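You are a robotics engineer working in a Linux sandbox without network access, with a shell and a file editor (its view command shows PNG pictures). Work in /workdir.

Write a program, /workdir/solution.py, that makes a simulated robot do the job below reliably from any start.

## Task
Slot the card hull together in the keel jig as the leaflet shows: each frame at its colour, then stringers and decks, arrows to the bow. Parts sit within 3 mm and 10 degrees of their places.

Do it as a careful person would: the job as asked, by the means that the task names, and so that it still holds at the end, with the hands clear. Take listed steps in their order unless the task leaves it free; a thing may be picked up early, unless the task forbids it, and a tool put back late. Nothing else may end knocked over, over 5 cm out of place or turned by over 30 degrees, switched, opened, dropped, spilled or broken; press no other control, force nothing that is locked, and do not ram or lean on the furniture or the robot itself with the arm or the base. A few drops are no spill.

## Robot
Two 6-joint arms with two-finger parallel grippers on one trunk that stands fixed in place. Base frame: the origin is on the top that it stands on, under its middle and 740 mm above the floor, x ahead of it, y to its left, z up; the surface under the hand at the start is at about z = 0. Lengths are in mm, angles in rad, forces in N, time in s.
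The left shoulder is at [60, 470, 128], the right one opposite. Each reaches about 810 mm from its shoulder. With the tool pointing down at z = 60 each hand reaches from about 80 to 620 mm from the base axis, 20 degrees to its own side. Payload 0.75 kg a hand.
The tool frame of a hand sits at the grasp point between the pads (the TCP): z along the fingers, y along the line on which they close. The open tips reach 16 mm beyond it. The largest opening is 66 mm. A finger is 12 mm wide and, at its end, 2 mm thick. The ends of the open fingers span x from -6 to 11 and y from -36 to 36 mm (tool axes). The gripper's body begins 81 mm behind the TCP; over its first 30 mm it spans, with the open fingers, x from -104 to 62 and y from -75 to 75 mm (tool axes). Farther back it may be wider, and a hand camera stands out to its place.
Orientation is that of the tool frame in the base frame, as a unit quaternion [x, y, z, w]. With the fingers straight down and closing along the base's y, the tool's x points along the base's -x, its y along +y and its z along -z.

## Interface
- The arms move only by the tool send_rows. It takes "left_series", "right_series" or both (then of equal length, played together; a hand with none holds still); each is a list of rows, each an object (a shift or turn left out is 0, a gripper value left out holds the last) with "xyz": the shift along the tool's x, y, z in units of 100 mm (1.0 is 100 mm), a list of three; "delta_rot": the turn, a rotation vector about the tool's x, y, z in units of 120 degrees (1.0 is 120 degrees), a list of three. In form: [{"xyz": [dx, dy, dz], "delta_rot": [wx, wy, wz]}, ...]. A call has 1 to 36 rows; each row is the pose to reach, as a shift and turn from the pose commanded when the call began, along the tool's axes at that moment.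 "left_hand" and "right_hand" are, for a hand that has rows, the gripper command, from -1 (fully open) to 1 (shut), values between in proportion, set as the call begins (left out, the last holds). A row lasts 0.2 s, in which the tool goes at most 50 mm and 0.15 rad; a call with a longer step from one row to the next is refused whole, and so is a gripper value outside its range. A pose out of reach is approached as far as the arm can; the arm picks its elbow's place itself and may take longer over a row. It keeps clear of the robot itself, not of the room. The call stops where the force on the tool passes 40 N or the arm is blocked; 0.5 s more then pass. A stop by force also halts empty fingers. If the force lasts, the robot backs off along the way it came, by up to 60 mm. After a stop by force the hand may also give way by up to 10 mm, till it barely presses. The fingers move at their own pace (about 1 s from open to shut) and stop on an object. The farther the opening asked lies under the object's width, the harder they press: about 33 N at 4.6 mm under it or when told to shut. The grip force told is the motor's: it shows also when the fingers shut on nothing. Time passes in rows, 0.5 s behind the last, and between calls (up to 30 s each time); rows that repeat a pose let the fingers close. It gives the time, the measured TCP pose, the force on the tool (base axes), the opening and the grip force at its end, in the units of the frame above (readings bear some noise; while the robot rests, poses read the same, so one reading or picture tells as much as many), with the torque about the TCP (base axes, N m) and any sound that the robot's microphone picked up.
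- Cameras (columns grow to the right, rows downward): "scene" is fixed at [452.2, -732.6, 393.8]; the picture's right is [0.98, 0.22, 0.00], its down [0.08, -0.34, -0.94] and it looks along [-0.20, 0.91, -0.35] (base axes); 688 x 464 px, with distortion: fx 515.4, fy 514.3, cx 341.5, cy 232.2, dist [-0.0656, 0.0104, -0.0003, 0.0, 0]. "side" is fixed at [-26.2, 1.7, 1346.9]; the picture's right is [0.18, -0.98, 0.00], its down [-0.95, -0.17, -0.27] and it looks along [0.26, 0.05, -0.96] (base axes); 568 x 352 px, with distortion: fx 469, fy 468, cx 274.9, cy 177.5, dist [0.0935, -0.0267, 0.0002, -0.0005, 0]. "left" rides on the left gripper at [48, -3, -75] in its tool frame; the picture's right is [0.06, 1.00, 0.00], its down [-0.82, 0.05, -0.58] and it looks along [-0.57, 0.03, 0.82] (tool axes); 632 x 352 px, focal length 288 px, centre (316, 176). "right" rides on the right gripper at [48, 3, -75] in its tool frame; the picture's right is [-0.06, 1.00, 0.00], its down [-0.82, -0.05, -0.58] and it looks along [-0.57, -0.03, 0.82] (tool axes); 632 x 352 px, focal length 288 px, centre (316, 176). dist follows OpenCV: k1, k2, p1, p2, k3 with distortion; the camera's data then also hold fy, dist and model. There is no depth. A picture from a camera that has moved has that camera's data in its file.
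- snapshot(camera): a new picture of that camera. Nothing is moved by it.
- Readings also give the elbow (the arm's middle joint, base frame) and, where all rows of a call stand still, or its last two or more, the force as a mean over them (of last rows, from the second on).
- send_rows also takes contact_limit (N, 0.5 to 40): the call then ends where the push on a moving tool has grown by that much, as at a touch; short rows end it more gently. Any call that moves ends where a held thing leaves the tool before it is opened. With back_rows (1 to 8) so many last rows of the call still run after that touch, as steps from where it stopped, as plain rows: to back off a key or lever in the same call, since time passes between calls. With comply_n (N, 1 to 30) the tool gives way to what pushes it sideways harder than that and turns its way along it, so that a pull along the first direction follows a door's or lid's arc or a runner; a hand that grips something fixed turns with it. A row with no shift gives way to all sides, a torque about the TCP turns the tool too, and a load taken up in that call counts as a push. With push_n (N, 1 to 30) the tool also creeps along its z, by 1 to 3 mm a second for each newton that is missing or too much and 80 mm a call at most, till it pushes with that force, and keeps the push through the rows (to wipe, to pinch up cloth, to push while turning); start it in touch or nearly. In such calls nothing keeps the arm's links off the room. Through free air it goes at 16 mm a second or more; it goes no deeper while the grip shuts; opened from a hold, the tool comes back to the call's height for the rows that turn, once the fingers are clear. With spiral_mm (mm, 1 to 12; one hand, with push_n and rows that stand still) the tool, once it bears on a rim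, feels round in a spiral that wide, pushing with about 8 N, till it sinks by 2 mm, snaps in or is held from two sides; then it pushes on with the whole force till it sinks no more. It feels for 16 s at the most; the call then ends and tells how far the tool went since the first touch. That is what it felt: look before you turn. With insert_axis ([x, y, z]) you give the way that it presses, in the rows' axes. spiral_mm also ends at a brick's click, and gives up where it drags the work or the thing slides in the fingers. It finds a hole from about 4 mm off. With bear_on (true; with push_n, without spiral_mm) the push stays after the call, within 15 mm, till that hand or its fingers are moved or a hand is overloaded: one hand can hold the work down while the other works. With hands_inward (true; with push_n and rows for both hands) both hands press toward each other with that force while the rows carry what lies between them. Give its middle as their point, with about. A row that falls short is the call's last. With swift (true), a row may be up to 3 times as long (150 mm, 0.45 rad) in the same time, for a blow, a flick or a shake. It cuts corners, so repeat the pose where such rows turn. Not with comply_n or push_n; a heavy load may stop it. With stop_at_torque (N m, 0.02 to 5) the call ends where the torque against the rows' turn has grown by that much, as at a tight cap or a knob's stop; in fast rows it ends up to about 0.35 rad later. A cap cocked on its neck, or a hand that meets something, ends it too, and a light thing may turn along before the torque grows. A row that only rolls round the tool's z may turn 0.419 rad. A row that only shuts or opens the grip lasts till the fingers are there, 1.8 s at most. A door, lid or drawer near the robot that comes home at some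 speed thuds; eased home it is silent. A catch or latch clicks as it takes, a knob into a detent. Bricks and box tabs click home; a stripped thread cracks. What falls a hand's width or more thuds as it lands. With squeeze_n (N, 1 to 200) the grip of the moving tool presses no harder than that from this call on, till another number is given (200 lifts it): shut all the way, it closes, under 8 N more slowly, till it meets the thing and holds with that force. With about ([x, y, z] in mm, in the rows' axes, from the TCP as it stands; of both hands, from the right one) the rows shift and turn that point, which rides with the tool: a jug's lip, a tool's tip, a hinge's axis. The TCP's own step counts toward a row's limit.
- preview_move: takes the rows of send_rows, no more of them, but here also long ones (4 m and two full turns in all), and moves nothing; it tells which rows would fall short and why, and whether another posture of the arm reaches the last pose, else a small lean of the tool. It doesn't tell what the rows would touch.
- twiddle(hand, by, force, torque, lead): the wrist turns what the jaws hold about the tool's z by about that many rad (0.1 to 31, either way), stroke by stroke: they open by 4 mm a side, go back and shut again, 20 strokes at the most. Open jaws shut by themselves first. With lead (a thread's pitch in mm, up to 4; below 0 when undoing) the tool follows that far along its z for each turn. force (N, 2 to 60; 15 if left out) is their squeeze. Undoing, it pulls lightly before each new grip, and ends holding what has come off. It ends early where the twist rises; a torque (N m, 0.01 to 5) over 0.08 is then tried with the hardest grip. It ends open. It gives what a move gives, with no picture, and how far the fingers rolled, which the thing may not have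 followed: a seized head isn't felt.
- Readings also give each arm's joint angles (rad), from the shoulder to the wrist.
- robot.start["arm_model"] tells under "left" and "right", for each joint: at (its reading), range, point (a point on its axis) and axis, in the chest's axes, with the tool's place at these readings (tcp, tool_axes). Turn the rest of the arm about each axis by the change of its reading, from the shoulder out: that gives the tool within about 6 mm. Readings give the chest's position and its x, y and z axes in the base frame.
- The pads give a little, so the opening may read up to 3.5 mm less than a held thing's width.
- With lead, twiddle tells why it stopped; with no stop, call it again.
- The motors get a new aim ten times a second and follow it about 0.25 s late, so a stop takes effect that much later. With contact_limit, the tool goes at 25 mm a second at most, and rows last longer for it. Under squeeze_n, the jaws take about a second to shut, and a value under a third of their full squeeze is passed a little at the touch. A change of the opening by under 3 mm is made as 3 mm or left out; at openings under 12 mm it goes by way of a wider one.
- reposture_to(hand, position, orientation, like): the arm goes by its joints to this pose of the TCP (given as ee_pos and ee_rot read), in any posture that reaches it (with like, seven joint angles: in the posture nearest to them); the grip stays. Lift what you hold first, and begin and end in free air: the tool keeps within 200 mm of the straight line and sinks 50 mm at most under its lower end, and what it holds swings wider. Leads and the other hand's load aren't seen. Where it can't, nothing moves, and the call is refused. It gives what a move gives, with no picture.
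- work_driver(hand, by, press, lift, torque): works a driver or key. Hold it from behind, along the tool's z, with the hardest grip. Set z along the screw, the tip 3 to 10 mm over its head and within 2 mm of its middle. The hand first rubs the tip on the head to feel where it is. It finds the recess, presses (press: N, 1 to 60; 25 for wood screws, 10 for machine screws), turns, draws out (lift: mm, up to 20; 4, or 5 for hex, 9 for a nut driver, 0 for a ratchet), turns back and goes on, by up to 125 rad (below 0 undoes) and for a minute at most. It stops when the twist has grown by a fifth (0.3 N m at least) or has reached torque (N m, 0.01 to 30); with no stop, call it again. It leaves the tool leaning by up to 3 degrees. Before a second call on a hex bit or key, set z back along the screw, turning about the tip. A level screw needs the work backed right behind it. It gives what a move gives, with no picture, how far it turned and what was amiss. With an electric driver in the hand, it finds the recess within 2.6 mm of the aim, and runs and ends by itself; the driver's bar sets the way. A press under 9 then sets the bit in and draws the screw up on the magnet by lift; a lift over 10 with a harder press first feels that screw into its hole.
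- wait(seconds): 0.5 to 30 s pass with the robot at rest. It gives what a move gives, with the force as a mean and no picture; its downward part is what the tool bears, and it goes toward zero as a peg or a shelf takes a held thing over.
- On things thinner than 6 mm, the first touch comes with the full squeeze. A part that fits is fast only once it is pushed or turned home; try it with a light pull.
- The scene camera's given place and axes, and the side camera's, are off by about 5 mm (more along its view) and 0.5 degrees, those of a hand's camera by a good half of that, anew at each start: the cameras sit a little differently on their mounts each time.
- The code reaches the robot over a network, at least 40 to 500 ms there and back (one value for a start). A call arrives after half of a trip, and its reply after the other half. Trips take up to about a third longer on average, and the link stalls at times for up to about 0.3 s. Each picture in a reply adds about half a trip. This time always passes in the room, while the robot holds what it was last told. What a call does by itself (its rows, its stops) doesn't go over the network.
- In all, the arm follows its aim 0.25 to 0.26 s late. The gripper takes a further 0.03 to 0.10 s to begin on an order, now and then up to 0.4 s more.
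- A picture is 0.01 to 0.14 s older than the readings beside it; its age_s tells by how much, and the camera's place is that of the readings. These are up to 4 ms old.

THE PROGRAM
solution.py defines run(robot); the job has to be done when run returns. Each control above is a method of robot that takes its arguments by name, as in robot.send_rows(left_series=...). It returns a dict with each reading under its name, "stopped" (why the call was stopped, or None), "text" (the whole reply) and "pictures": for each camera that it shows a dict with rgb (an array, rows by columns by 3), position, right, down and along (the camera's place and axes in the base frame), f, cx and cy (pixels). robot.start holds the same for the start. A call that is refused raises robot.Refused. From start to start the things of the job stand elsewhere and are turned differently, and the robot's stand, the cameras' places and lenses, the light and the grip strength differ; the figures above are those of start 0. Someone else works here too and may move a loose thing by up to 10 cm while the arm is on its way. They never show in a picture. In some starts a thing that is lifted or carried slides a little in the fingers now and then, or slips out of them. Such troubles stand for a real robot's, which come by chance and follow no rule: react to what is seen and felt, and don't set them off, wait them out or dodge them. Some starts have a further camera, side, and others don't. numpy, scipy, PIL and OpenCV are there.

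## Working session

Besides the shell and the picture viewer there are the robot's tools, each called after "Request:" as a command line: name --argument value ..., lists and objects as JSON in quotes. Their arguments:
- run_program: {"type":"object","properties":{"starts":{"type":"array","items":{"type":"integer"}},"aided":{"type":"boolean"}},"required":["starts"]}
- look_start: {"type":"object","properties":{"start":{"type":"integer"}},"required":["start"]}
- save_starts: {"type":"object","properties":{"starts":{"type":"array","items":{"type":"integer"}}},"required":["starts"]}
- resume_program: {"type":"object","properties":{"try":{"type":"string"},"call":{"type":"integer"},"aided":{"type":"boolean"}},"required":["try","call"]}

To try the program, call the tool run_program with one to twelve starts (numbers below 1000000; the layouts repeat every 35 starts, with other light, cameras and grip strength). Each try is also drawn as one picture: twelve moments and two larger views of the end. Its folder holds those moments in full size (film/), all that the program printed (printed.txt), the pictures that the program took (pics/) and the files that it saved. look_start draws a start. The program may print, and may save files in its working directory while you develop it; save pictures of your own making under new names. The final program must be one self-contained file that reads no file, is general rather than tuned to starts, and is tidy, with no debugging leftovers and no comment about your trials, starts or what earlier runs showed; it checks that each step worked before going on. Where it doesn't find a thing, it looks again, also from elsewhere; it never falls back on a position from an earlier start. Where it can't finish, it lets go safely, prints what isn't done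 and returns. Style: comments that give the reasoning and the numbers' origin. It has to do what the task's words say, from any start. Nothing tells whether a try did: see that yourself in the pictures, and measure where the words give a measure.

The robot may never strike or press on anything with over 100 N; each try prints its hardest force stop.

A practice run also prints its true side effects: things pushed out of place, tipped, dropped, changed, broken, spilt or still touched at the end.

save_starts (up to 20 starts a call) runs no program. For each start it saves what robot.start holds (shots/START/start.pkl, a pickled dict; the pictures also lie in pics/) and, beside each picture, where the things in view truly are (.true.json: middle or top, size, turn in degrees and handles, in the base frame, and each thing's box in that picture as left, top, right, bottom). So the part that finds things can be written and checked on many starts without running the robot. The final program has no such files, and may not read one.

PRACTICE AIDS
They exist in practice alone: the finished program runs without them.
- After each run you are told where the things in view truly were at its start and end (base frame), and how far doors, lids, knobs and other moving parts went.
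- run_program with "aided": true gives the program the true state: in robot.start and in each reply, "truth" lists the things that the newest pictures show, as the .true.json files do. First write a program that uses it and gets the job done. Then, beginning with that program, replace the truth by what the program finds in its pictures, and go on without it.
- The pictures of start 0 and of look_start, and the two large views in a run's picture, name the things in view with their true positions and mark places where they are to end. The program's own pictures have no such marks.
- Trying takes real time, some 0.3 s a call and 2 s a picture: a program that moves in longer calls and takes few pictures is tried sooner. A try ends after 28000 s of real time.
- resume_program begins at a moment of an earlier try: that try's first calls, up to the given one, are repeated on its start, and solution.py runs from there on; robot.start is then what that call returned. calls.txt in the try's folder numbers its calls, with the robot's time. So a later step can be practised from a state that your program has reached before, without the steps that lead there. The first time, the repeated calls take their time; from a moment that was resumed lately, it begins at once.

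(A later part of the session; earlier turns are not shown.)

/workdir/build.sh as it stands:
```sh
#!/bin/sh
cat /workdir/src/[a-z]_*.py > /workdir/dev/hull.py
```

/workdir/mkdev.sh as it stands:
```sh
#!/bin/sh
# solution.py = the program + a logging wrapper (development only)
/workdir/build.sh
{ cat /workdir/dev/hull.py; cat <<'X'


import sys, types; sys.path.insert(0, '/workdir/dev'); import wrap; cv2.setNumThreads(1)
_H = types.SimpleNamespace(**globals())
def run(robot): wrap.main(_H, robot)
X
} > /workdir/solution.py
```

```bash
cd /workdir && cat src/h_find.py src/i_parts.py
```

```text
# ---------------------------------------------------------------- finding parts by colour

def tinted(picture, drawing):
    """The picture's hues, less the light's and the camera's cast, as the bench's known paints show it."""
    known = np.isin(drawing.paints, ('mat', 'wood'))[drawing.face]
    if known.sum() < 500:
        return picture.hues
    return picture.hues - np.median(picture.hues[known] - drawing.hues[drawing.face[known]], 0).astype(np.float32)


def unlike(hues, paint, shades=(1, 0.7)):
    """The squared distance of hues from a paint in the likeliest shade. Strong colours scatter more."""
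    wanted = hues_of(np.outer(shades, PAINT[paint]))
    scatter = np.r_[0.45, np.full(2, 0.06 + 0.11 * norm(wanted[0, 1:]))].astype(np.float32)
    return np.min([np.sum(((hues - shaded) / scatter) ** 2, -1) for shaded in wanted], 0)


def rack_colours(world, views, frames):
    """The frames' colours along the rack, from pictures of it: each colour is given out once."""
    shapes, seen = [frame_shape(colour) for colour in ('red', 'blue')], [[] for _ in RACK_SLOTS]
    for picture, viewer in views:
        # What a slot shows with the narrowest frames in the rack as well as with the widest is its own frame.
        drawings = [world.draw(picture, viewer, [(shape, slot) for slot in RACK_SLOTS], frames) for shape in shapes]
        hues = tinted(picture, drawings[1])
        for k, pixels in enumerate(seen):
            own = np.all([drawing.owner[drawing.face] == k for drawing in drawings], 0)
            pixels.append(hues[cv2.erode(own.astype(np.uint8), np.ones((3, 3))) > 0])
    seen = [np.vstack(pixels) for pixels in seen]
    if min(map(len, seen)) < 20:
        return None
    costs = [[np.log1p(unlike(pixels, colour, (1, 0.7, 0.5, 0.35))).mean() for colour in FRAMES] for pixels in seen]
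    return [list(FRAMES)[k] for k in linear_sum_assignment(costs)[1]]


def probes(shape, random):
    """Points on a part's upper faces with the paint that each should show, and points round the part.

    Each paint gets as many points as it has area, within 12 to 60, so that a knob counts too.
    """
    upper = [k for k, normal in enumerate(shape.normals) if normal[2] > 0.9]
    flat = random.uniform(shape.corners[:, :2].min(0) - 9, shape.corners[:, :2].max(0) + 9, (1500, 2))
    depth = np.array([[cv2.pointPolygonTest(shape.faces[k][:, :2].astype(np.float32), tuple(p), True) for p in flat]
                      for k in upper])
    on = {}
    for i, k in enumerate(upper):
        if shape.paints[k] not in ('none', 'ink'):
            bare = flat[(depth[i] > 0.7) & (depth[i + 1:] < -2).all(0)]
            on[shape.paints[k]] = np.insert(bare[:max(12, min(60, len(bare) // 10))], 2, shape.faces[k][0, 2], 1)
    return on, np.insert(flat[(depth[0] < -2) & (depth[0] > -9)][:60], 2, shape.faces[upper[0]][0, 2], 1)


def on_table(points):
    """Which points lie where a part of this kit can be: another kit has the table from y = -420 on."""
    return (np.abs(points[:, :2] - (-100, 100)) < (380, 530)).all(1)


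def spot(world, picture, viewer, part, rest, middle, radius):
    """The likeliest pose of a part that is the right way up at the height rest, and its score from 0 to 1.

    Only places within a radius of some middle come into question.
    """
    random, camera = world.random, viewer.camera()[0]
    on, around = probes(part.shape, random)
    drawing = world.draw(picture, viewer, without=[part])
    pixels = np.dstack(np.indices(picture.size[::-1])[::-1])
    rays = np.insert((pixels - picture.centre) / picture.focal, 2, 1, 2) @ camera[:3, :3].T
    # Where the model shows something higher than what the part lies on, the part can't show.
    hues, hidden = tinted(picture, drawing), rays[..., 2] > (rest + 2 - camera[2, 3]) * drawing.near
    hidden[[0, -1]] = hidden[:, [0, -1]] = True
    likes = [np.where(hidden, 0, np.exp(-0.25 * unlike(hues, paint))).astype(np.float32) for paint in on]
    # The main paint must not go on round the part; where that can't be seen, it counts half.
    tests = list(zip(likes, on.values())) + [(np.where(hidden, 0.5, 1 - likes[0]).astype(np.float32), around)]
    inside, rays = tests[0][1], rays[likes[0] > 0.4]
    spots = camera[:3, 3] + rays * ((rest + inside[0, 2] - camera[2, 3]) / np.minimum(rays[:, 2], -1e-3))[:, None]
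    spots = spots[on_table(spots) & (norm((spots - middle)[:, :2], axis=1) < radius)]
    spots = np.unique(np.round(spots / 3), axis=0) @ (3, 3j, 0)  # the plane as complex numbers
    if len(spots) < 20:
        return None, 0.0

    def share(layer, points):
        flat = at[:, None] + np.exp(1j * yaw)[:, None] * (points @ (1, 1j, 0))
        laid = np.dstack([flat.real, flat.imag, np.broadcast_to(rest + points[:, 2], flat.shape)])
        return sample(layer, picture.pixels(carry(inv(camera), laid))).mean(1)

    # Each first guess lays some point of the part on a pixel of its paint, turned any way. The best breed.
    yaw = random.uniform(-np.pi, np.pi, 6000)
    at = random.choice(spots, len(yaw)) - np.exp(1j * yaw) * random.choice(inside @ (1, 1j, 0), len(yaw))
    for size in (8, 6, 4, 3, 2, 1.5, 1, 0):
        shares = [share(*test) for test in tests]
        score = (shares[0] + shares[-1] - 1) * (0.5 + 0.5 * shares[-2])
        best = np.tile(np.argsort(-score)[:80], 12)
        noise = random.normal(size=(3, len(best))) * size * (np.arange(len(best)) >= 80)
        at, yaw = at[best] + noise[0] + 1j * noise[1], yaw[best] + noise[2] / np.abs(inside[:, :2]).max()
    return shift(at[0].real, at[0].imag, rest) @ turn(z=np.degrees(yaw[0])), score.max()


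def arrow_contrast(world, view, deck, yaw):
    """How much darker than the deck beside it a picture is where the arrow is, were the deck turned by yaw.

    The arrow gives 0.6 to 1.5 and bare card under 0.15. None if that place doesn't show.
    """
    (picture, viewer), drawing = view, world.draw(*view)
    points = np.array([(x, deck.keys[0, 1] + y, 4) for x in (0, -7, 7) for y in (10, 11.5)])
    pixels = picture.pixels(carry(inv(viewer.camera()[0]) @ deck.place @ deck.spun(yaw), points))
    columns, rows = np.round(pixels).astype(int).T
    if (pixels < 1).any() or (pixels > picture.size - 2).any():
        return None
    faces = drawing.face[rows, columns]
    if (drawing.owner[faces] != world.bodies().index(deck)).any() or (drawing.paints[faces] == 'block').any():
        return None
    light = np.log(sample(picture.smooth, pixels[None])[0].max(1) + 10).reshape(3, 2).mean(1)
    return light[1:].min() - light[0]


# ---------------------------------------------------------------- the parts

SNUG = spread((0.3, 0.3, 0.1), (1, 1, 1))  # how a part stands in its slot in the rack
LOOSE = spread((4, 4, 0.3), (0.2, 0.2, 3))  # how well spot() tells the pose of a part that lies flat
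ASKEW = spread(6, (8, 8, 4))                # and of one that has fallen, and may lean on something
LEVELS = (0, 22, 78)                        # what that may land on: the table, the rack, the hull


class Part(Body):
    """A part with what the hands must know of it.

    seat     its place in the keel's axes
    entry    the height over the seat at which it first meets something
    throats  the heights at which a mouth ends in its slot: there it can catch
    keys     the points that have to be in line for it to go in
    widths   what the fingers hold, by the axis along which they close
    grips    the tool's poses in its axes, each with a merit from 0 to 1
    """
    squeeze = 200         # the most that the fingers may press, in N: no limit on card held by its faces
    sways = (2, 3, 4, 4)  # how far it is rocked where it catches, try by try
    leeway = (3, 3)       # how far it may be off its seat in x and y: the task's measure
    facings = (90, -90)   # the directions from which the other hand best watches it go in
    gape = 18             # how much wider than it the fingers come down
    slides = ()           # the shifts along its y from which a fit in the hand has to be tried too
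    strays = [(0, 0)]     # the shifts from which it is sought where it should stand
    spare_grips = ()      # those that are only good for moving it to a shelf

    def __init__(self, world, name, shape, seat, entry, throats, keys, widths, grips):
        super().__init__(world, name, shape)
        self.seat, self.entry, self.throats, self.keys = seat, entry, throats, np.array(keys, float)
        self.widths, self.grips = widths, grips
        self.across = min(widths)  # the axis along which it is held
        self.rest = 0.0            # the height of what it lies on; None if it has fallen
        self.hint = None           # where it was last made out, while its place isn't known
        self.source = None         # where it was last taken from
        self.shelf = None          # where it is to be set down for the other arm
        world.parts.append(self)

    @property
    def hand(self):
        return self.holder if isinstance(self.holder, Hand) else None

    @property
    def width(self):
        return self.widths[self.across]

    @property
    def span(self):
        """The width from corner to corner."""
        return norm(list(self.widths.values()))

    def lose(self):
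        self.hint, self.anchor, self.holder = self.place, None, None

    def pass_to(self, holder, doubt):
        """Leaves it where it is, but has it go with another holder from now on."""
        place, self.holder = self.place, holder
        self.put(inv(holder.locate()[0]) @ place if holder else place, doubt)

    def sliding(self, slack):
        """The doubt of a part between the pads: they keep it square, but in their plane it can slide."""
        square = np.arange(3) == self.across
        return spread(np.where(square, 0.3, slack), np.where(square, slack, 0.5))

    def standing(self, slack):
        """The doubt of a part in a slot: it can only slide along that, and lean a little."""
        along = np.arange(3) == 1 - self.across
        return spread(np.where(along, slack, 0.3), np.where(along, 1, 0.4))

    def spun(self, yaw):
        """The turn about the vertical between its keys, in its own axes."""
        middle = shift(*self.keys.mean(0))
        return middle @ turn(z=yaw) @ inv(middle)

    def shelves(self):
        """The places where one arm can set it down for the other."""
        return []


def grips(points, facings, leans, best_lean):
    return [(grip(np.array(point, float), facing, lean), 1 - abs(lean - best_lean) / 100 - abs(point[1]) / 400)
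            for point in points for facing in facings for lean in leans]


class Keel(Part):
    """The keel is taken between two slots, and low down, so that it can't swing."""
    facings = (45, -45)

    def __init__(self, world):
        super().__init__(world, 'keel', keel_shape(), np.eye(4), 18, [13.5], [(0, -205, 0), (0, 174, 0)], {0: 4},
                         grips([(0, y, 32) for y in range(-86, 125, 42)], (90, -90), range(0, 31, 10), 0))


class Frame(Part):
    """A frame is taken 10 deep and beside its middle, where the tips don't meet the keel and its tabs."""

    def __init__(self, world, colour):
        super().__init__(world, colour + ' frame', frame_shape(colour), shift(0, STATIONS[colour], 2), 50, [42, 22],
                         [(0, 0, 0), (0, 0, 24)], {1: 4}, grips([(-13, 0, 40)], (0,), range(15, 36, 5), 20))

    def shelves(self):
        """The rack's empty slots."""
        taken = [part.place[:2, 3] for part in self.world.parts if part.anchor is not None]
        return [slot for slot in RACK_SLOTS if norm(taken - slot[:2, 3], axis=1).min() > 30]


class Stringer(Part):
    """A stringer is taken between two frames, and clear of the cheeks of its rests."""
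    # Lengthwise only the end frames stop it, 2.5 off its seat, and they turn away if it pushes them.
    # So it has to be set by eye, and is started afresh rather than rocked.
    leeway = (3, 2)
    sways = (0, 0, 0, 1.5, 0, 0, 2)
    facings = (30, -30)
    slides = (4, -4, 8, -8, 12, -12, 16, -16)
    # It can stand anywhere along its rests, and in the gaps between their cheeks, 12 from its fellow.
    strays = sorted(itertools.product((0, 15, -15), range(-96, 97, 4)), key=norm)
    gape = 11

    def __init__(self, world, name, x):
        super().__init__(world, name + ' stringer', stringer_shape(), shift(x, -44, 36), 16, [12],
                         [(0, -140, 0), (0, 140, 0)], {0: 4},
                         grips([(0, y, 8) for y in (-42, 0, 42)], (90, -90), range(0, 31, 10), 0))

    def stress(self, points):
        """Only its short ends tell where it is lengthwise, so they count as much as the long edges."""
        return np.where((np.abs(points[:, 1]) > 139.5) & (points[:, 2] < 15.5), 5.0, 1.0)

    def put(self, anchor, doubt, about=(0, 0, 0)):
        """Other edges are easily taken for those ends, so no single fit may move it far lengthwise."""
        super().put(anchor, np.minimum(doubt, (np.inf, 0.8, np.inf, np.inf, np.inf, np.inf)), about)


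class Deck(Part):
    """A deck is taken by its knob, across the keel: then the camera sees one of its slots."""
    # That squeezes it in its own plane, where it bears some 20 N but buckles under the full 33.
    squeeze = 14
    # The tabs have no lead across the keel, and a deck that rubs on them drags the hull along in the
    # jig's play. So a fresh start does more than rocking, and that has to be wide.
    sways = (0, 0, 0, 5, 0, 0, 6)

    def __init__(self, world, name):
        _, _, slots, y = DECKS[name]
        knob, leans = [(0, np.mean(slots), 8.5)], range(-30, 31, 10)
        super().__init__(world, name + ' deck', deck_shape(name), shift(0, y, 52), 8, [8], [(0, s, 0) for s in slots],
                         {0: 24, 1: 18}, grips(knob, (90, -90), leans, 0))
        # Close to an arm's foot the gripper may only have room lengthwise, or over the knob's corners.
        self.spare_grips = [(grasp, merit - (0.7 if facing % 90 else 0.5)) for facing in range(0, 360, 15)
                            if facing % 180 != 90 for grasp, merit in grips(knob, [facing], leans, 0)]

    def standing(self, slack):
        """It lies flat, unless it has fallen."""
        tilt = 0.5 if self.rest is not None else slack
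        return spread((slack, slack, tilt), (tilt, tilt, slack / 3))

    def shelves(self):
        """The tops of the emptied rack's cheeks, 22 high, straight ahead of the robot."""
        ahead = carry(self.world.base()[0], (350, 0, 0))[1]
        return [shift(0, y, 22) @ turn(z=yaw) for y in (ahead, ahead + 40, ahead - 40) if abs(y) < 130
                for yaw in (0, 180, 90, -90)]
```

```bash
cd /workdir && cat src/j_job.py
```

```text
# ---------------------------------------------------------------- the job

# Points to look down on, in the base frame, that between them show all of the table that the arms reach.
SURVEY = [(x, y * side) for side in (1, -1) for x, y in ((370, 330), (140, 260), (170, 60), (330, 480), (480, 200))]


def gap(part, goal):
    """How far the part's key points are beside those of a goal, and how far over them."""
    miss = carry(part.place, part.keys) - carry(goal, part.keys)
    return norm(miss[:, :2], axis=1).max(), miss[:, 2].max()


class Job(Rig):
    def __init__(self, robot):
        super().__init__(robot)
        self.keel = Keel(self.world)
        self.frames = [Frame(self.world, colour) for colour in FRAMES]
        self.stringers = [Stringer(self.world, 'far', 22), Stringer(self.world, 'near', -22)]
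        self.decks = [Deck(self.world, name) for name in DECKS]
        self.parts = self.world.parts  # in the leaflet's order
        self.failures = []             # the poses of the tool at which an arm did not get on

    def seat(self, part, height=0.0):
        """Where a part belongs, or its way there at some height.

        The keel comes in from the bow, where its raked stem has room: the stern stop leaves it only 0.6.
        """
        if part is self.keel:
            return shift(0, np.clip(height / 4, 0, 4), height) @ KEEL_SEAT
        return raised(self.keel.place @ part.seat, height)

    def seated(self, part, slack=0.0):
        """A part that has caught stands at least 4 too high; the pictures tell heights to about 0.5."""
        if part.anchor is None or self.keel.anchor is None:
            return False
        miss = carry(part.place, part.keys) - carry(self.seat(part), part.keys)
        beside = norm(miss[:, :2] / np.add(part.leeway, slack), axis=1)
        return beside.max() < 1 and miss[:, 2].max() < 1.8 + max(slack, 0)

    def ceiling(self):
        """The height for what is carried. On the way the arm sags by up to 7, and a slip adds up to 15."""
        return 25 + (KNOB_TOP if self.decks[0].holder is self.keel else HULL_TOP)

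    def carried(self, hand, place, grasp):
        """The tool that holds a part by a grasp over a place, at the height for carrying."""
        return aloft(hand, place @ grasp, self.ceiling() - place[2, 3])

    def stations(self, hand, places, grasp):
        """The poses of the tool in its work at some places: down there, just clear, and carrying."""
        for place in places:
            yield from (place @ grasp, raised(place @ grasp, 25))
            yield self.carried(hand, place, grasp)

    def nearest(self, point):
        return self.hands[bool(carry(inv(self.world.base()[0]), point)[1] < 0)]

    # ------------------------------------------------------------ finding things

    def begin(self):
        """Finds the cameras' mounts, the bench, and what stands in the rack and the rests."""
        world, pictures = self.world, {name: Picture(data) for name, data in self.robot.start['pictures'].items()}
        for hand in self.hands:
            hand.mount = mount_from_fingers(pictures[hand.name], hand.mount, hand.opening)
        self.keel.put(KEEL_REST, spread((0.3, 3, 0.1), (0.1, 1, 0.1)))
        shapes = [frame.shape for frame in self.frames]
        for frame, slot in zip(self.frames, RACK_SLOTS):  # as yet they only hide what is behind them
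            frame.shape = Shape().screen(frame_shape('blue').corners).done()
            frame.put(slot, SNUG)
        world.see([(pictures['scene'], FixedCamera(world, pictures['scene']))], far=True)
        views = [(pictures[hand.name], hand) for hand in self.hands]
        for height in (200, 280, None):
            colours = all([world.see([view], far=True) for view in views]) and rack_colours(world, views, self.frames)
            if colours or not height:
                break
            for hand in self.hands:
                self.stand_by(hand, np.array([0, 80 * hand.side, height - 120]), [-45 * hand.side])
            views = [self.view(hand) for hand in self.hands]
        for frame, shape in zip(self.frames, shapes):
            frame.shape, frame.anchor = shape, None
        if not colours:
            raise Trouble('the cameras do not make out the rack')
        for colour, frame in zip(FRAMES, self.frames):
            frame.put(RACK_SLOTS[colours.index(colour)], SNUG)
        for stringer, rest in zip(self.stringers, STRINGER_RESTS):
            stringer.hint = rest

    def make_out(self, view, part, middle=np.zeros(3), radius=np.inf):
        """Seeks a loose deck in a picture: its colour tells where, its outline and its arrow which way round."""
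        rests, doubt = (LEVELS, ASKEW) if part.rest is None else ([part.rest], LOOSE)
        spots = [spot(self.world, *view, part, rest, middle, radius) for rest in rests]
        spins = [part.spun(yaw) for yaw in (0, 180, 90, -90)] + [turn(z=180)]
        guesses = [(part.hint, doubt)] * (part.hint is not None)
        guesses += [(place @ spin, doubt) for place, score in spots if score > 0.15 for spin in spins]
        # A deck taken for another, or the wrong way round, has up to half of its edges borne out.
        if self.world.seek([view], part, guesses, least=0.6, enough=1):
            self.heed_arrow([view], part)
            return True
        place, score = max(spots, key=lambda found: found[1])
        part.hint = place if score > 0.45 else part.hint
        return False

    def heed_arrow(self, views, part):
        """Turns a deck's model round if its arrow shows at the other end, and tells if it did.

        The middle deck's outline is the same both ways to within 1 mm.
        """
        if part not in self.decks:
            return False
        ahead, behind = ([c for view in views if (c := arrow_contrast(self.world, view, part, yaw)) is not None]
                         for yaw in (0, 180))
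        if max(behind, default=0) < max(0.3, 2 * max(ahead, default=0)):
            return False
        part.put(part.own() @ part.spun(180), spread(0.5, 0.5))
        return True

    def inspect(self, part):
        """Looks closely where a deck was last made out, and takes its pose if it is there or near by."""
        for height in (220, 300, 220):
            if part.anchor is not None:
                part.lose()
            middle = part.hint[:3, 3]
            hand = self.nearest(middle)
            self.overlook(hand, middle, height)
            # Someone may have moved it by 100 mm; a deck's own half-length comes on top.
            found = self.make_out(self.look(hand), part, middle, 170)
            if found and height == 220 and norm(part.place[:2, 3] - middle[:2]) < 50:
                return True
        if part.anchor is None:
            part.hint = None
        return found

    def locate(self, part):
        """Finds a loose deck: where it was last made out, else all over the table, from two heights."""
        if part.anchor is not None:
            part.lose()
        base, last = self.world.base()[0], part.hint
        points = [carry(base, (x, y, 0)) for x, y in SURVEY]
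        if last is not None:
            if self.inspect(part):
                return
            points.sort(key=lambda point: norm(point - last[:3, 3]))
        for height, point in itertools.product((340, 260), points):
            hand = self.nearest(point)
            self.overlook(hand, point, height)
            view = self.look(hand)
            for deck in self.decks:
                if deck.anchor is None:
                    self.make_out(view, deck)
            if (part.anchor is not None or part.hint is not None) and self.inspect(part):
                return
        raise Trouble(f'the {part.name} is nowhere to be seen')

    def retrace(self, part):
        """Finds a part that stands on edge: where it last was, came from or belongs, from either side."""
        places = [place for place in (part.hint, part.source, self.seat(part)) if place is not None]
        for place, hand in itertools.product(places, self.hands):
            guesses = [(place @ shift(*by), spread((1.5, 1.5, 0.3), 0.7)) for by in part.strays] + [(place, spread(4, 3))]
            if attempt_to(self.stand_by, hand, place[:3, 3], part.facings):
                if self.world.seek([self.look(hand)], part, guesses, enough=0.7):
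                    return
        raise Trouble(f'the {part.name} stands nowhere that it could')

    def watch(self, hand, part, clear=True):
        """Finds a held part with both cameras at once. It may have slid in the fingers at any time.

        clear tells that it is over the hull: down in there, the frames' edges pass for a stringer's ends.
        """
        guesses = [(part.own(), part.sliding(slack)) for slack in (2, 4, 8, 8)]
        slid = [(part.own() @ shift(y=by), part.sliding(3)) for by in part.slides if clear]
        if not self.seek_at_hull(hand, part, guesses + slid, about=carry(inv(part.own()), TIP), enough=0.7 if slid else 0.55):
            raise Trouble(f'the cameras do not make out the {part.name} in the hand')

    def seek_at_hull(self, hand, part, guesses, **how):
        """Finds a part, and the hull with it: that rolls by a degree or two in the jig, and its parts in it."""
        views = [self.view(self.other(hand)), self.view(hand)]
        if part is self.keel:
            return self.world.seek(views, part, guesses, **how)
        self.keel.loosen(spread((0.1, 0.2, 0.03), (0.01, 0.5, 0.02)))
        for rider in self.parts:
            if rider.holder is self.keel:
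                rider.loosen(spread(0.05, 0.2))
        found = self.world.seek(views, part, guesses, also=[self.keel], **how)
        if found and part.hand is None:
            self.heed_arrow(views, part)
        return found

    # ------------------------------------------------------------ planning

    def plan(self, part, places, grasps):
        """The hand and the grasp that best suit all the places, and how well: 2 at best, 0 if none does."""
        options = []
        for hand, (grasp, merit) in itertools.product(self.hands, grasps):
            room = ease(hand, self.stations(hand, places, grasp))
            merit = room + merit if room else 0.0
            for place, (arm, tool) in itertools.product(places, self.failures):
                if arm is hand and norm(difference(tool, place @ grasp) / spread(20, 15)) < 1:
                    merit /= 2
            options.append((merit, hand, grasp))
        return max(options, key=lambda option: option[0])

    def choose(self, part):
        """The hand and the grasp for a part, and the shelf if it is clearly better to hand it over."""
        merit, *choice = *self.plan(part, [part.place, self.seat(part)], part.grips), None
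        if merit < 1.55 and part.shelves():
            handy = sorted([*part.grips, *part.spare_grips], key=lambda one: -self.plan(part, [part.place], [one])[0])
            for shelf in part.shelves():
                first, hand, grasp = self.plan(part, [part.place, shelf], handy[:20])
                second = self.plan(part, [shelf, self.seat(part)], part.grips)[0] if 0.85 * first > merit else 0
                if 0.85 * min(first, second) > merit:
                    merit, choice = 0.85 * min(first, second), (hand, grasp, shelf)
        if not merit:
            raise Trouble(f'no arm reaches the {part.name} and its place')
        return choice

    def clear_the_way(self, hand, part, grasp, places, anyway=False):
        """Has the other hand watch the last of some places, from where it is clear of this hand's work there."""
        other, taken = self.other(hand), []
        for tool in self.stations(hand, places, grasp):
            q = hand.joints(tool)
            taken += [balls(hand, tool, hand.q if q is None else q), balls_of(part, tool @ inv(grasp))]
        if anyway or clearance(other, other.tool, other.q, taken) < 30:
            # Only its ends tell where a long part is lengthwise, so the nearer one must show well.
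            end = max(carry(places[-1], part.keys), key=lambda point: point[1] * other.side)
            self.stand_by(other, 0.2 * places[-1][:3, 3] + 0.8 * end + (0, 0, 30), part.facings, taken)

    # ------------------------------------------------------------ handling

    def bring(self, hand, part, goal, **how):
        self.go(hand, goal @ inv(part.own()), **how)

    def confirm(self, hand, part, slack):
        """Makes sure with the hand's own camera that a part is still where it was."""
        views, guesses = [self.view(hand)], [(part.own(), part.standing(by)) for by in (slack, 3 * slack)]
        least = 0.42 if part in self.decks else 0.3  # seen edge-on between shadows, true edges are missed too
        if not self.world.shows(*views[0], part):  # the next look, from closer by, will tell
            self.world.see(views)
        elif not self.world.seek(views, part, guesses, least=least):
            part.lose()
            raise Trouble(f'the {part.name} is not where it was')
        elif self.heed_arrow(views, part):
            raise Trouble(f'the {part.name} lies the other way round')

    def reach_down(self, hand, part, grasp, height, **how):
        try:
            self.go(hand, raised(part.place @ grasp, height), **how)
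        except Trouble:
            self.failures.append((hand, part.place @ grasp))
            raise

    def pick(self, hand, part, grasp):
        part.across = int(np.abs(grasp[:3, 1]).argmax())
        height = max(self.ceiling() - carry(part.place @ grasp, TIP)[2], 40)
        self.travel(hand, aloft(hand, part.place @ grasp, height), opening=66)
        self.confirm(hand, part, 3)
        self.reach_down(hand, part, grasp, 25, step=12, opening=max(part.widths.values()) + part.gape)
        self.confirm(hand, part, 1)
        self.reach_down(hand, part, grasp, 0, step=8)
        self.look(hand)
        if min(self.world.supports(part), default=1) < 0.25:
            part.lose()
            raise Trouble(f'the {part.name} is not between the fingers')
        for _ in range(3):
            miss = inv(part.place @ grasp) @ hand.tool
            if abs(miss[1, 3]) < 1.2 and norm(miss[:3, 3]) < 2:
                break
            self.reach_down(hand, part, grasp, 0, step=4)
        part.source, held = part.place, inv(hand.tool) @ part.place
        self.jaws(hand, 0, part.squeeze)
        if not self.holds(hand, part):
            part.lose()
            raise Trouble(f'the fingers did not close on the {part.name}')
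        if hand.opening < part.width + 1:  # the pads have set it square; in their plane it stays as it was
            normal = held[:3, part.across] * np.sign(held[1, part.across])
            held = shift(*TIP) @ pose(rotation(np.cross(normal, (0, 1, 0)))) @ shift(*-TIP) @ held
        held[1, 3] -= carry(held @ grasp, TIP)[1]
        part.holder = hand
        part.put(held, part.sliding(0.5), carry(inv(held), TIP))
        self.go(hand, raised(hand.tool, 25), step=8, free=False)
        self.rise(hand)

    @staticmethod
    def holds(hand, part):
        """The pads give, so the opening reads about 1.3 under the width; empty fingers read 0."""
        return part.width - 3 < hand.opening < part.span + 2

    def rise(self, hand):
        """Takes a hand up till it and its load are over all that is on the bench."""
        lowest = min([carry(hand.tool, TIP)[2] - 10] + [carry(part.place, part.shape.corners)[:, 2].min()
                                                        for part in self.parts if part.holder is hand])
        if lowest < self.ceiling() - 5:
            self.go(hand, aloft(hand, hand.tool, self.ceiling() - lowest), step=14)

    def feel_in(self, hand, part, height, sway):
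        """Takes a caught part off its edge and brings it down again with the wrist rocking by some mm."""
        caught = gap(part, self.seat(part))[1]
        reach = np.degrees(sway / 240)  # the part is 240 from the wrist
        goals = [self.seat(part, caught + 2) @ inv(part.own())]
        for k in range(28):
            # It bears on with 4 mm at most. Three rates that don't divide each other visit all offsets.
            goal = self.seat(part, max(height, caught + max(1 - k / 2, -4))) @ inv(part.own())
            x, y, roll = reach * min(1, (k + 4) / 18) * np.sin(np.multiply((0.55, 0.8, 1.3), k))
            goals.append(rocked(goal, x, y, roll))
        self.go(hand, *goals, goal, free=False)

    def lower(self, hand, part, height, sway, aim):
        """Takes a held part down the line of its seat, and tells if it got to that height over it."""
        for caught in (False, True) if sway else (False,):
            if caught:
                self.feel_in(hand, part, height, sway)
            self.bring(hand, part, aim @ self.seat(part, height), step=4, free=False)
            # In free air the arm ends within 2 of its goal.
            if gap(part, self.seat(part))[1] < max(height + 3.5, 1.8):
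                return True
        return False

    def descend(self, hand, part, sway, aim):
        """Lines a held part up 5 over whatever it meets first, and takes it down as far as it goes."""
        self.bring(hand, part, aim @ self.seat(part, part.entry + 5), step=6, free=False)
        self.watch(hand, part)
        over = aim @ self.seat(part, part.entry + 5)
        if gap(part, over)[0] > 1.5:
            self.bring(hand, part, over, step=4)
        # The arm gives 1 mm to 2 N. So no step ends more than 7 beyond a throat, nor 2 beyond the seat.
        for height in [throat - 7 for throat in part.throats] + [-2]:
            if not self.lower(hand, part, height, sway, aim):
                break

    def set_in(self, hand, part):
        aim = np.eye(4)
        for sway in part.sways:
            if gap(part, self.seat(part))[1] < 3.5:  # it is in its slots, and only has to settle there
                self.bring(hand, part, aim @ self.seat(part, -1.5), step=4, free=False)
            else:
                self.descend(hand, part, sway, aim)
            self.watch(hand, part, clear=False)
            if self.seated(part, slack=-0.6):
                return
            if not sway:  # about half of a miss comes again on the same way
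                miss = np.mean(carry(part.place, part.keys) - carry(self.seat(part), part.keys), 0)
                aim = shift(*np.clip(aim[:2, 3] - miss[:2] / 2, (-1.2, -2), (1.2, 2)))
        if not self.seated(part):
            raise Trouble(f'the {part.name} does not go in')

    def let_go(self, hand, part, onto=None):
        part.pass_to(onto, spread(1, 1.5))
        self.jaws(hand, hand.opening + 13)
        self.go(hand, raised(hand.tool, 15), step=8)
        self.rise(hand)
        if not self.seek_at_hull(hand, part, [(part.own(), spread(slack, slack)) for slack in (1, 3)]):
            raise Trouble(f'the {part.name} is not where it was let go')

    def set_down(self, hand, part, place):
        """Sets a part down on a flat place or in a rest. Their cheeks are 18 high at most and guide it."""
        self.bring(hand, part, raised(place, 23), step=12)
        attempt_to(self.watch, hand, part)
        self.bring(hand, part, raised(place, 20), step=4)
        self.bring(hand, part, raised(place, -1.5), step=4, free=False)
        if gap(part, place)[1] > 4:
            raise Trouble(f'the {part.name} does not come to rest')
        part.rest = place[2, 3]
        self.let_go(hand, part)

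    def fit_in(self, part):
        """Takes a part from wherever it is to its seat, or as far as a shelf."""
        if part.hand is None:
            if part in self.decks and part.holder is None:
                self.locate(part)
            elif part.anchor is None:
                self.retrace(part)
            if self.seated(part):  # it has slipped into its place
                return part.pass_to(self.holder_of(part), spread(0.5, 0.5))
            hand, grasp, part.shelf = self.choose(part)
            self.clear_the_way(hand, part, grasp, [part.place, self.bound_for(part)])
            self.pick(hand, part, grasp)
        hand, grasp, goal = part.hand, inv(part.own()), self.bound_for(part)
        self.travel(hand, self.carried(hand, goal, grasp))
        self.clear_the_way(hand, part, grasp, [goal], anyway=True)
        if part.shelf is None:
            self.watch(hand, part)
            self.set_in(hand, part)
            self.let_go(hand, part, self.holder_of(part))
        else:
            self.set_down(hand, part, goal)

    def holder_of(self, part):
        """What a part goes with once it is seated."""
        return None if part is self.keel else self.keel

    def bound_for(self, part):
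        return self.seat(part) if part.shelf is None else part.shelf

    def recover(self, part):
        """Notes if the part is lost, and takes the hands up."""
        if part.hand and not self.holds(part.hand, part):
            part.lose()
            part.rest = None
        for hand in self.hands:
            if hand.shut and part.holder is not hand:
                self.jaws(hand, hand.opening + 13)
            self.rise(hand)

    def put_back(self, part):
        """Sets a part that is still held down where it was taken from."""
        hand, grasp = part.hand, inv(part.own())
        self.failures.append((hand, self.bound_for(part) @ grasp))
        self.rise(hand)
        attempt_to(self.clear_the_way, hand, part, grasp, [part.place, part.source], True)
        self.travel(hand, self.carried(hand, part.source, grasp))
        self.set_down(hand, part, part.source)

    def see_to(self, part):
        """Goes on till a part is in its seat. After two failures with one grasp it is taken anew."""
        failed = False
        for _ in range(10):
            if part.hand is None and self.seated(part):
                return
            again, failed = failed and part.hand, not attempt_to(self.fit_in, part)
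            if failed:
                attempt_to(self.recover, part)
                if again and part.hand and not attempt_to(self.put_back, part):
                    attempt_to(self.recover, part)
        if part.hand or not self.seated(part):
            raise Trouble(f'the {part.name} cannot be put in its place')

    def review(self, parts):
        """Looks at some parts from both ends of the hull, as setting in one may have pushed another."""
        for hand in self.hands:
            self.stand_by(hand, carry(self.keel.place, (0, 100 * hand.side - 30, 60)), [-30 * hand.side])
        views = [self.view(hand) for hand in self.hands]
        for part in parts:  # in its slots a part can only turn a little, or rise
            guesses = [(part.own(), doubt) for doubt in (spread(0.7, 2), spread((0.7, 0.7, 5), 3))]
            if any(self.world.shows(*view, part) for view in views):
                if not self.world.seek(views, part, guesses, enough=0.5, also=[self.keel]):
                    print(f'The {part.name} does not show well in the hull.')

    def astray(self, parts):
        """Those that are clearly not in place: the review sees them from farther off than the work did."""
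        return [part for part in parts if part.hand or not self.seated(part, slack=0.7)]

    def build(self):
        self.begin()
        for part in [self.keel] + self.frames:
            self.see_to(part)
        # A stringer that is drawn back may take frames along, so its review takes them in too.
        for stage, beside in ((self.stringers, self.frames), (self.decks, [])):
            for _ in range(4):
                for part in self.astray(stage):
                    self.see_to(part)
                attempt_to(self.review, stage + beside)
                if not self.astray(stage):
                    break

    def finish(self):
        """Empties and clears the hands, whatever came before, and tells how the job stands."""
        for part, _ in itertools.product(self.parts, range(3)):
            if part.hand:
                attempt_to(self.put_back, part)
        for step, hand in itertools.product((self.rise, self.withdraw), self.hands):
            if all(part.hand is not hand for part in self.parts):  # the fingers open on the way
                attempt_to(step, hand)
        missing = ', '.join(part.name for part in self.astray(self.parts))
        print(f'Not in place: {missing}.' if missing else 'The hull is built.')


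def attempt_to(step, *arguments):
    """Tells if a step worked, and prints why if it didn't."""
    try:
        step(*arguments)
    except Trouble as trouble:
        print(f'A step failed: {trouble}.')
        return False
    return True


def run(robot):
    job = Job(robot)
    attempt_to(job.build)
    job.finish()
```

```bash
cd /workdir && cat runs/019_start1212/printed.txt; tail -60 runs/019_start1212/calls.txt | cut -c1-220; ls runs/019_start1212 runs/019_start1212/film; cat dev/wrap.py
```

```text
A step failed: the left arm stopped: stopped in row 22 (left hand): the force on the tool passed its limit at 40 N (the readings are from after the stop); the commanded pose is now the measured one.
A step failed: the stern deck is nowhere to be seen.
A step failed: the stern deck is nowhere to be seen.
A step failed: the stern deck is nowhere to be seen.
A step failed: the stern deck is nowhere to be seen.
A step failed: the stern deck is nowhere to be seen.
A step failed: the stern deck is nowhere to be seen.
A step failed: the stern deck is nowhere to be seen.
A step failed: the stern deck is nowhere to be seen.
A step failed: the stern deck is nowhere to be seen.
A step failed: the stern deck cannot be put in its place.
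Not in place: stern deck.
899 1664.6 s send_rows
900 1664.7 s snapshot
901 1668.5 s send_rows
902 1668.7 s snapshot
903 1675.6 s send_rows
904 1675.7 s snapshot
905 1680.0 s send_rows
906 1680.1 s snapshot
907 1683.5 s send_rows
908 1683.6 s snapshot
909 1688.5 s send_rows
910 1688.6 s snapshot
911 1691.7 s send_rows
912 1691.9 s snapshot
913 1698.1 s send_rows
914 1698.2 s snapshot
915 1702.9 s send_rows
916 1703.0 s snapshot
917 1706.6 s send_rows
918 1706.7 s snapshot
919 1710.3 s send_rows
920 1710.4 s snapshot
921 1717.1 s send_rows
922 1717.3 s snapshot
923 1723.0 s send_rows
924 1723.1 s snapshot
925 1727.3 s send_rows
926 1727.5 s snapshot
927 1731.5 s send_rows
928 1731.6 s snapshot
929 1736.3 s send_rows
930 1736.4 s snapshot
931 1739.7 s send_rows
932 1739.9 s snapshot
933 1747.3 s send_rows
934 1747.5 s snapshot
935 1752.5 s send_rows
936 1752.6 s snapshot
937 1756.1 s send_rows
938 1756.2 s snapshot
939 1761.2 s send_rows
940 1761.3 s snapshot
941 1765.1 s send_rows
942 1765.2 s snapshot
943 1772.5 s send_rows
944 1772.6 s snapshot
945 1776.9 s send_rows
946 1777.1 s snapshot
947 1780.4 s send_rows
948 1780.7 s snapshot
949 1785.4 s send_rows
950 1785.6 s snapshot
951 1788.9 s send_rows
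952 1789.0 s snapshot
953 1795.3 s send_rows
954 1795.4 s snapshot
955 1800.2 s send_rows
956 1800.3 s snapshot
957 1805.5 s send_rows
958 1807.9 s send_rows
runs/019_start1212:
calls.txt
film
film.png
pics
printed.txt
solution.py

runs/019_start1212/film:
00_0s.png
01_57s.png
02_103s.png
03_168s.png
04_261s.png
05_409s.png
06_632s.png
07_783s.png
08_972s.png
09_1209s.png
10_1491s.png
11_1808s.png
"""Development wrapper: logs, overlays, checkpoints."""
import sys, time, pickle, os, traceback, glob
import numpy as np, cv2
from kin import Log
np.set_printoptions(suppress=True, linewidth=220, precision=1)
import builtins
def print(*a,file=None,flush=False,**k):
    if LOG[0] is None: return builtins.print(*a,**k)
    builtins.print(*a,file=LOG[0],flush=True,**k)
LOG=[None]
def overlay(H,picture,world,viewer,sc=2):
    found=world.measure([(picture,viewer)],world.bodies(),world.covariance,3)
    im=cv2.resize(np.ascontiguousarray(picture.rgb[:,:,::-1]),None,fx=sc,fy=sc,interpolation=cv2.INTER_CUBIC)
    for f in found:
        r,w=H.match(f['offsets'],f['weights'],0.8)
        for p,n,k in zip(f['pixels'],f['normals'],w):
            c=(0,255,0) if k>0.5 else (255,0,255)
            t=np.array([n[1],-n[0]])*1.2; a=((p+t+0.5)*sc-0.5)*16; b=((p-t+0.5)*sc-0.5)*16
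            cv2.line(im,tuple(a.astype(int).tolist()),tuple(b.astype(int).tolist()),c,1,cv2.LINE_AA,4)
    return im
def d6(H,a,b):
    d=H.difference(a,b); return np.r_[d[:3],np.degrees(d[3:])]
def plain(v): return isinstance(v,(np.ndarray,float,int,bool,type(None),str))
def state_of(job):
    w=job.world
    return dict(x=w.x.copy(),cov=w.covariance.copy(),stand=w.stand,
        hands=[{k:v for k,v in vars(h).items() if plain(v) and k!='cache'} for h in job.hands],
        parts=[(dict(anchor=p.anchor,hint=p.hint,rest=p.rest,source=p.source,shelf=p.shelf,across=p.across),p.holder and p.holder.name) for p in job.parts])
def restore(job,s):
    w=job.world; w.x=s['x'].copy(); w.covariance=s['cov'].copy(); w.stand=s['stand']
    for h,d in zip(job.hands,s['hands']): vars(h).update(d); h.cache=None
    for p,(d,hn) in zip(job.parts,s['parts']):
        d={k:v for k,v in d.items() if k!='seat'}; vars(p).update(d); p.holder=next((h for h in job.hands+job.parts if h.name==hn),None)
def instrument(H, save=True):
    S=dict(t=0,n=0,pic=0,deep=0)
    call0=H.Rig.call
    def call(self,control,**k):
        S['job']=self
        r=call0(self,control,**k); S['t']=r['time']; S['n']+=1; S['r']=r
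        if r['stopped'] or 'out of reach' in r['text']: print('   !!',control,r['stopped'] or 'out of reach')
        for line in r['text'].split('\n'):
            if 'sound' in line or 'thud' in line or 'click' in line: print('   !!',line[:200])
        return r
    H.Rig.call=call
    follow0=H.Rig.follow
    def follow(self,hand,path,*a,**k):
        w=self.world; want=w.base()[0]@hand.chain.forward(path[-1]+w.x[hand.zeros])[0]@H.nudge(w.x[hand.wander])
        try: follow0(self,hand,path,*a,**k)
        finally:
            print(f"  {S['t']:6.1f} c{S['n']+S['pic']} {hand.name[0]} {len(path):2} to {want[:3,3]} miss {d6(H,want,hand.tool)} open {hand.opening} grip {S['r'][hand.name+'_grip_force']} F {np.round(S['r'][hand.name+'_force'])}")
    H.Rig.follow=follow
    view0=H.Rig.view
    def view(self,hand):
        S['pic']+=1; S['job']=self; v=view0(self,hand); v[0].no=S['pic']; return v
    H.Rig.view=view
    def tally(w,b): return ' '.join(f"{f['support']:.2f}/{len(f['rows'])}" for f in w.edges if f['body'] is b)
    def where(b):
        d=d6(H,S['job'].seat(b),b.place)
        return f"off {d}" if np.linalg.norm(d[:2])<30 else f"at {b.place[:3,3]} {H.heading(b.place):.1f}"
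    def keep(w,views):
        if save:
            os.makedirs('ov',exist_ok=True)
            for p,v in views: cv2.imwrite(f"ov/{getattr(p,'no',0):03}_{getattr(v,'name','fixed')}.jpg",overlay(H,p,w,v),[1,85])
    see0=H.World.see
    def see(self,views,doubtful=(),far=False):
        before=[v.camera()[0] for p,v in views]; B=[(b,b.own()) for b in doubtful]; t0=time.process_time()
        ok=see0(self,views,doubtful,far)
        msg=f"      see {' '.join(str(getattr(p,'no',0))+getattr(v,'name','fixed')[0] for p,v in views)} {'' if ok else 'FAILED '}{tally(self,self.bench)} {time.process_time()-t0:.1f}s"
        for (p,v),c in zip(views,before):
            if hasattr(v,'mount'): d=d6(H,c@H.inv(v.mount),v.tool); msg+=f" ({np.linalg.norm(d[:3]):.1f} {np.linalg.norm(d[3:]):.1f})"
        for b,o in B: msg+=f" | {b.name.split()[0]} {tally(self,b)} by {d6(H,np.eye(4),H.inv(o)@b.own())} {where(b)}" if b is B[-1][0] else f" | hull {d6(H,H.KEEL_SEAT,b.place)[[0,1,2,4]]}"
        print(msg)
        if not S['deep']: keep(self,views)
        return ok
    H.World.see=see
    seek0=H.World.seek
    def seek(self,views,part,guesses,*a,**k):
        if save: S['log'].note('seek',dict(no=[getattr(p,'no',0) for p,v in views],part=part.name,guesses=guesses,a=a,state=state_of(S['job']))) if len(views) else 0
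        S['deep']+=1
        try: ok=seek0(self,views,part,guesses,*a,**k)
        finally: S['deep']-=1
        if not ok: print('      SEEK FAILED',part.name)
        elif k.get('enough'): print('      -> ',where(part))
        keep(self,views); return ok
    H.World.seek=seek
    spot0=H.spot
    def spot(world,picture,viewer,part,rest,*a,**k):
        m,sc=spot0(world,picture,viewer,part,rest,*a,**k)
        print(f"      spot {part.name} {sc:.2f}",*(() if m is None else (m[:3,3],round(H.heading(m))))); return m,sc
    H.Job.build.__globals__['spot']=spot
    arrow0=H.Job.heed_arrow
    def arrow(self,views,part):
        if part in self.decks: print('      arrow',[[None if (c:=H.arrow_contrast(self.world,v,part,y)) is None else round(float(c),2) for y in (0,180)] for v in views])
        r=arrow0(self,views,part)
        if r: print('      TURNED ROUND')
        return r
    H.Job.heed_arrow=arrow
    for name in 'review set_down pick set_in let_go fit_in locate inspect pass_on feel_in recover finish retrieve hand_over lay_down press put_back'.split():
        if hasattr(H.Job,name):
            def mk(f,name):
                def g(self,*a,**k):
                    S['job']=self
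                    if name in('fit_in','set_in','recover','locate') and save and S['n']:
                        os.makedirs('ck',exist_ok=True); pickle.dump((state_of(self),dict(S,job=None,log=None,r=None)),open(f"ck/{S['n']+S['pic']}.pkl",'wb'))
                    print(name.upper(),f"[c{S['n']+S['pic']}]",*[getattr(x,'name','') for x in a],*[f"grasp {H.carry(x,H.TIP)} z {x[:3,2].round(2).tolist()}" for x in a if isinstance(x,np.ndarray) and x.shape==(4,4)],flush=True)
                    return f(self,*a,**k)
                return g
            setattr(H.Job,name,mk(getattr(H.Job,name),name))
    init0=H.Trouble.__init__
    def init(self,*a): print('TROUBLE',*a); init0(self,*a)
    H.Trouble.__init__=init
    return S
def main(H,robot):
    LOG[0]=open('log.txt','w'); S=instrument(H); t0=time.time(); c0=time.process_time(); log=S['log']=Log(robot)
    try:
        if robot.start['time']>0.5:   # resumed: /workdir/dev/resume.txt names the folder and the call
            folder,call=open('/workdir/dev/resume.txt').read().split()[:2]
            now=log.start; log.start=pickle.load(open(f'{folder}/log.pkl','rb'))[2]
            if log.start['time']>0.5: log.start=pickle.load(open(f'{folder}/first.pkl','rb'))
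            pickle.dump(log.start,open('first.pkl','wb'))
            st,s=pickle.load(open(f'{folder}/ck/{call}.pkl','rb')); S.update(t=s['t'],n=s['n'],pic=s['pic'])
            def begin(job):
                restore(job,st); S['job']=job
                for p in job.parts[1:]:
                    if p.holder is None and job.seated(p): p.pass_to(job.keel,H.spread(.2,.4))
                if os.path.exists('/workdir/dev/trial.py'): exec(open('/workdir/dev/trial.py').read(),dict(vars(H),job=job,S=S,robot=log))
            H.Job.begin=begin
        elif os.path.exists('/workdir/dev/trial0.py'):
            job=S['job']=H.Job(log); job.begin(); exec(open('/workdir/dev/trial0.py').read(),dict(vars(H),job=job,S=S,robot=log)); raise SystemExit
        H.run(log)
    except SystemExit: pass
    except Exception: traceback.print_exc(file=sys.stdout); traceback.print_exc(file=LOG[0])
    job=S['job']; B=H.inv(job.world.base()[0])
    for p in job.parts:
        if p.anchor is not None:
            c=p.shape.corners; print('END',p.name,H.carry(B@p.place,(c.min(0)+c.max(0))/2),'off',d6(H,job.seat(p),p.place))
    builtins.print('real',round(time.time()-t0),'cpu',round(time.process_time()-c0),'sim',S['t'])
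```

```bash
cd /workdir && cat runs/019_start707/printed.txt; grep -n -i "stop" runs/019_start707/calls.txt | cut -c1-260; grep -n -i "stop" runs/019_start1212/calls.txt | cut -c1-260; head -5 runs/019_start707/calls.txt | cut -c1-300
```

```text
A step failed: the left arm does not reach.
A step failed: the left arm finds no way.
A step failed: the left arm stopped: stopped in row 10 (left hand): the force on the tool passed its limit at 40 N (the readings are from after the stop); the commanded pose is now the measured one.
A step failed: the left arm finds no way.
A step failed: the left arm stopped: stopped in row 9 (left hand): the force on the tool passed its limit at 44 N (the readings are from after the stop); the commanded pose is now the measured one.
A step failed: the left arm finds no way.
A step failed: the left arm stopped: stopped in row 9 (left hand): the force on the tool passed its limit at 40 N (the readings are from after the stop); the commanded pose is now the measured one.
A step failed: the stern deck is nowhere to be seen.
A step failed: the stern deck is nowhere to be seen.
The hull is built.
1 3.5 s reposture_to
2 7.6 s send_rows
3 7.7 s snapshot
4 9.6 s send_rows
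5 9.7 s snapshot
```

```bash
cd /workdir && cp dev/hull.py dev/hull_019.py && cp -r src src_019 && ./mkdev.sh && ls dev/trial*.py 2>/dev/null; tail -5 solution.py
```

```text
dev/trial0_preview.py
dev/trial0_squeeze.py


import sys, types; sys.path.insert(0, '/workdir/dev'); import wrap; cv2.setNumThreads(1)
_H = types.SimpleNamespace(**globals())
def run(robot): wrap.main(_H, robot)
```

Request:
run_program --starts '[1212,707]'

```text
start 1212: the program ran to its end; ended at 1176 s after 696 calls; force stops 0; side effects: none; picture: runs/020_start1212/film.png
truly, at the start (base frame, mm): keel middle [523.0, 75.0, 36.0], turned -90.0 degrees; red frame middle [385.0, 30.0, 31.0], turned -90.0 degrees; orange frame middle [385.0, 190.0, 31.0], turned -90.0 degrees; yellow frame middle [385.0, -50.0, 31.0], turned -90.0 degrees; green frame middle [385.0, 110.0, 31.0], turned -90.0 degrees; teal frame middle [385.0, 230.0, 31.0], turned -90.0 degrees; blue frame middle [385.0, -90.0, 31.0], turned -90.0 degrees; purple frame middle [385.0, 150.0, 31.0], turned -90.0 degrees; pink frame middle [385.0, -10.0, 31.0], turned -90.0 degrees; black frame middle [385.0, 70.0, 31.0], turned -90.0 degrees; stringer middle [459.0, 70.0, 14.0], turned -90.0 degrees; stringer middle [491.0, 70.0, 14.0], turned -90.0 degrees; bow deck middle [427.0, -163.0, 10.0], turned -22.0 degrees; fore deck middle [387.0, 351.0, 10.0], turned 27.0 degrees; middle deck middle [104.0, -167.0, 10.0], turned 152.0 degrees; stern deck middle [207.0, 486.0, 10.0], turned 149.0 degrees
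truly, at the end (base frame, mm): keel middle [267.0, 74.0, 44.0], turned -90.0 degrees; red frame middle [267.0, 219.0, 41.0], turned -90.0 degrees; orange frame middle [267.0, 177.0, 41.0], turned -90.0 degrees; yellow frame middle [267.0, 135.0, 41.0], turned -91.0 degrees; green frame middle [267.0, 93.0, 41.0], turned -91.0 degrees; teal frame middle [267.0, 51.0, 41.0], turned -91.0 degrees; blue frame middle [267.0, 9.0, 41.0], turned -90.0 degrees; purple frame middle [267.0, -33.0, 41.0], turned -90.0 degrees; pink frame middle [267.0, -75.0, 41.0], turned -90.0 degrees; black frame middle [267.0, -117.0, 41.0], turned -90.0 degrees; stringer middle [289.0, 31.0, 58.0], turned -90.0 degrees; stringer middle [245.0, 29.0, 58.0], turned -90.0 degrees; bow deck middle [267.0, 230.0, 76.0], turned -90.0 degrees; fore deck middle [267.0, 114.0, 76.0], turned -90.0 degrees; middle deck middle [267.0, 9.0, 76.0], turned -90.0 degrees; stern deck middle [267.0, -85.0, 75.0], turned -90.0 degrees
A step failed: the left arm stopped: stopped in row 23 (left hand): the held thing left the tool; the commanded pose is now the measured one.
A step failed: the stern deck is nowhere to be seen.
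A step failed: the stern deck is nowhere to be seen.
The hull is built.
real 1826 cpu 136 sim 1175.9

start 707: the program ran to its end; ended at 1131 s after 725 calls; force stops 0; side effects: none; picture: runs/020_start707/film.png
truly, at the start (base frame, mm): keel middle [523.0, 75.0, 36.0], turned -90.0 degrees; red frame middle [385.0, 30.0, 31.0], turned -90.0 degrees; orange frame middle [385.0, 190.0, 31.0], turned -90.0 degrees; yellow frame middle [385.0, -50.0, 31.0], turned -90.0 degrees; green frame middle [385.0, 110.0, 31.0], turned -90.0 degrees; teal frame middle [385.0, 230.0, 31.0], turned -90.0 degrees; blue frame middle [385.0, -90.0, 31.0], turned -90.0 degrees; purple frame middle [385.0, 150.0, 31.0], turned -90.0 degrees; pink frame middle [385.0, -10.0, 31.0], turned -90.0 degrees; black frame middle [385.0, 70.0, 31.0], turned -90.0 degrees; stringer middle [459.0, 70.0, 14.0], turned -90.0 degrees; stringer middle [491.0, 70.0, 14.0], turned -90.0 degrees; bow deck middle [322.0, -189.0, 10.0], turned 73.0 degrees; fore deck middle [392.0, 401.0, 10.0], turned 84.0 degrees; middle deck middle [160.0, -92.0, 10.0], turned 93.0 degrees; stern deck middle [218.0, 418.0, 10.0], turned -43.0 degrees
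truly, at the end (base frame, mm): keel middle [267.0, 76.0, 44.0], turned -90.0 degrees; red frame middle [267.0, 221.0, 41.0], turned -90.0 degrees; orange frame middle [267.0, 179.0, 41.0], turned -90.0 degrees; yellow frame middle [267.0, 137.0, 41.0], turned -90.0 degrees; green frame middle [267.0, 95.0, 41.0], turned -90.0 degrees; teal frame middle [267.0, 53.0, 41.0], turned -90.0 degrees; blue frame middle [267.0, 11.0, 41.0], turned -90.0 degrees; purple frame middle [267.0, -31.0, 41.0], turned -90.0 degrees; pink frame middle [267.0, -73.0, 41.0], turned -90.0 degrees; black frame middle [267.0, -115.0, 41.0], turned -90.0 degrees; stringer middle [289.0, 32.0, 58.0], turned -90.0 degrees; stringer middle [245.0, 32.0, 58.0], turned -90.0 degrees; bow deck middle [267.0, 232.0, 76.0], turned -90.0 degrees; fore deck middle [267.0, 116.0, 76.0], turned -90.0 degrees; middle deck middle [266.0, 11.0, 76.0], turned -90.0 degrees; stern deck middle [267.0, -83.0, 76.0], turned -90.0 degrees
A step failed: the bow deck is not where it was.
A step failed: the left arm does not reach.
A step failed: the left arm finds no way.
A step failed: the cameras do not make out the stern deck in the hand.
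A step failed: the left arm stopped: stopped in row 11 (left hand): the held thing left the tool; the commanded pose is now the measured one.
A step failed: the left arm stopped: stopped in row 5 (left hand): the held thing left the tool; the commanded pose is now the measured one.
The hull is built.
real 1849 cpu 136 sim 1130.8
```

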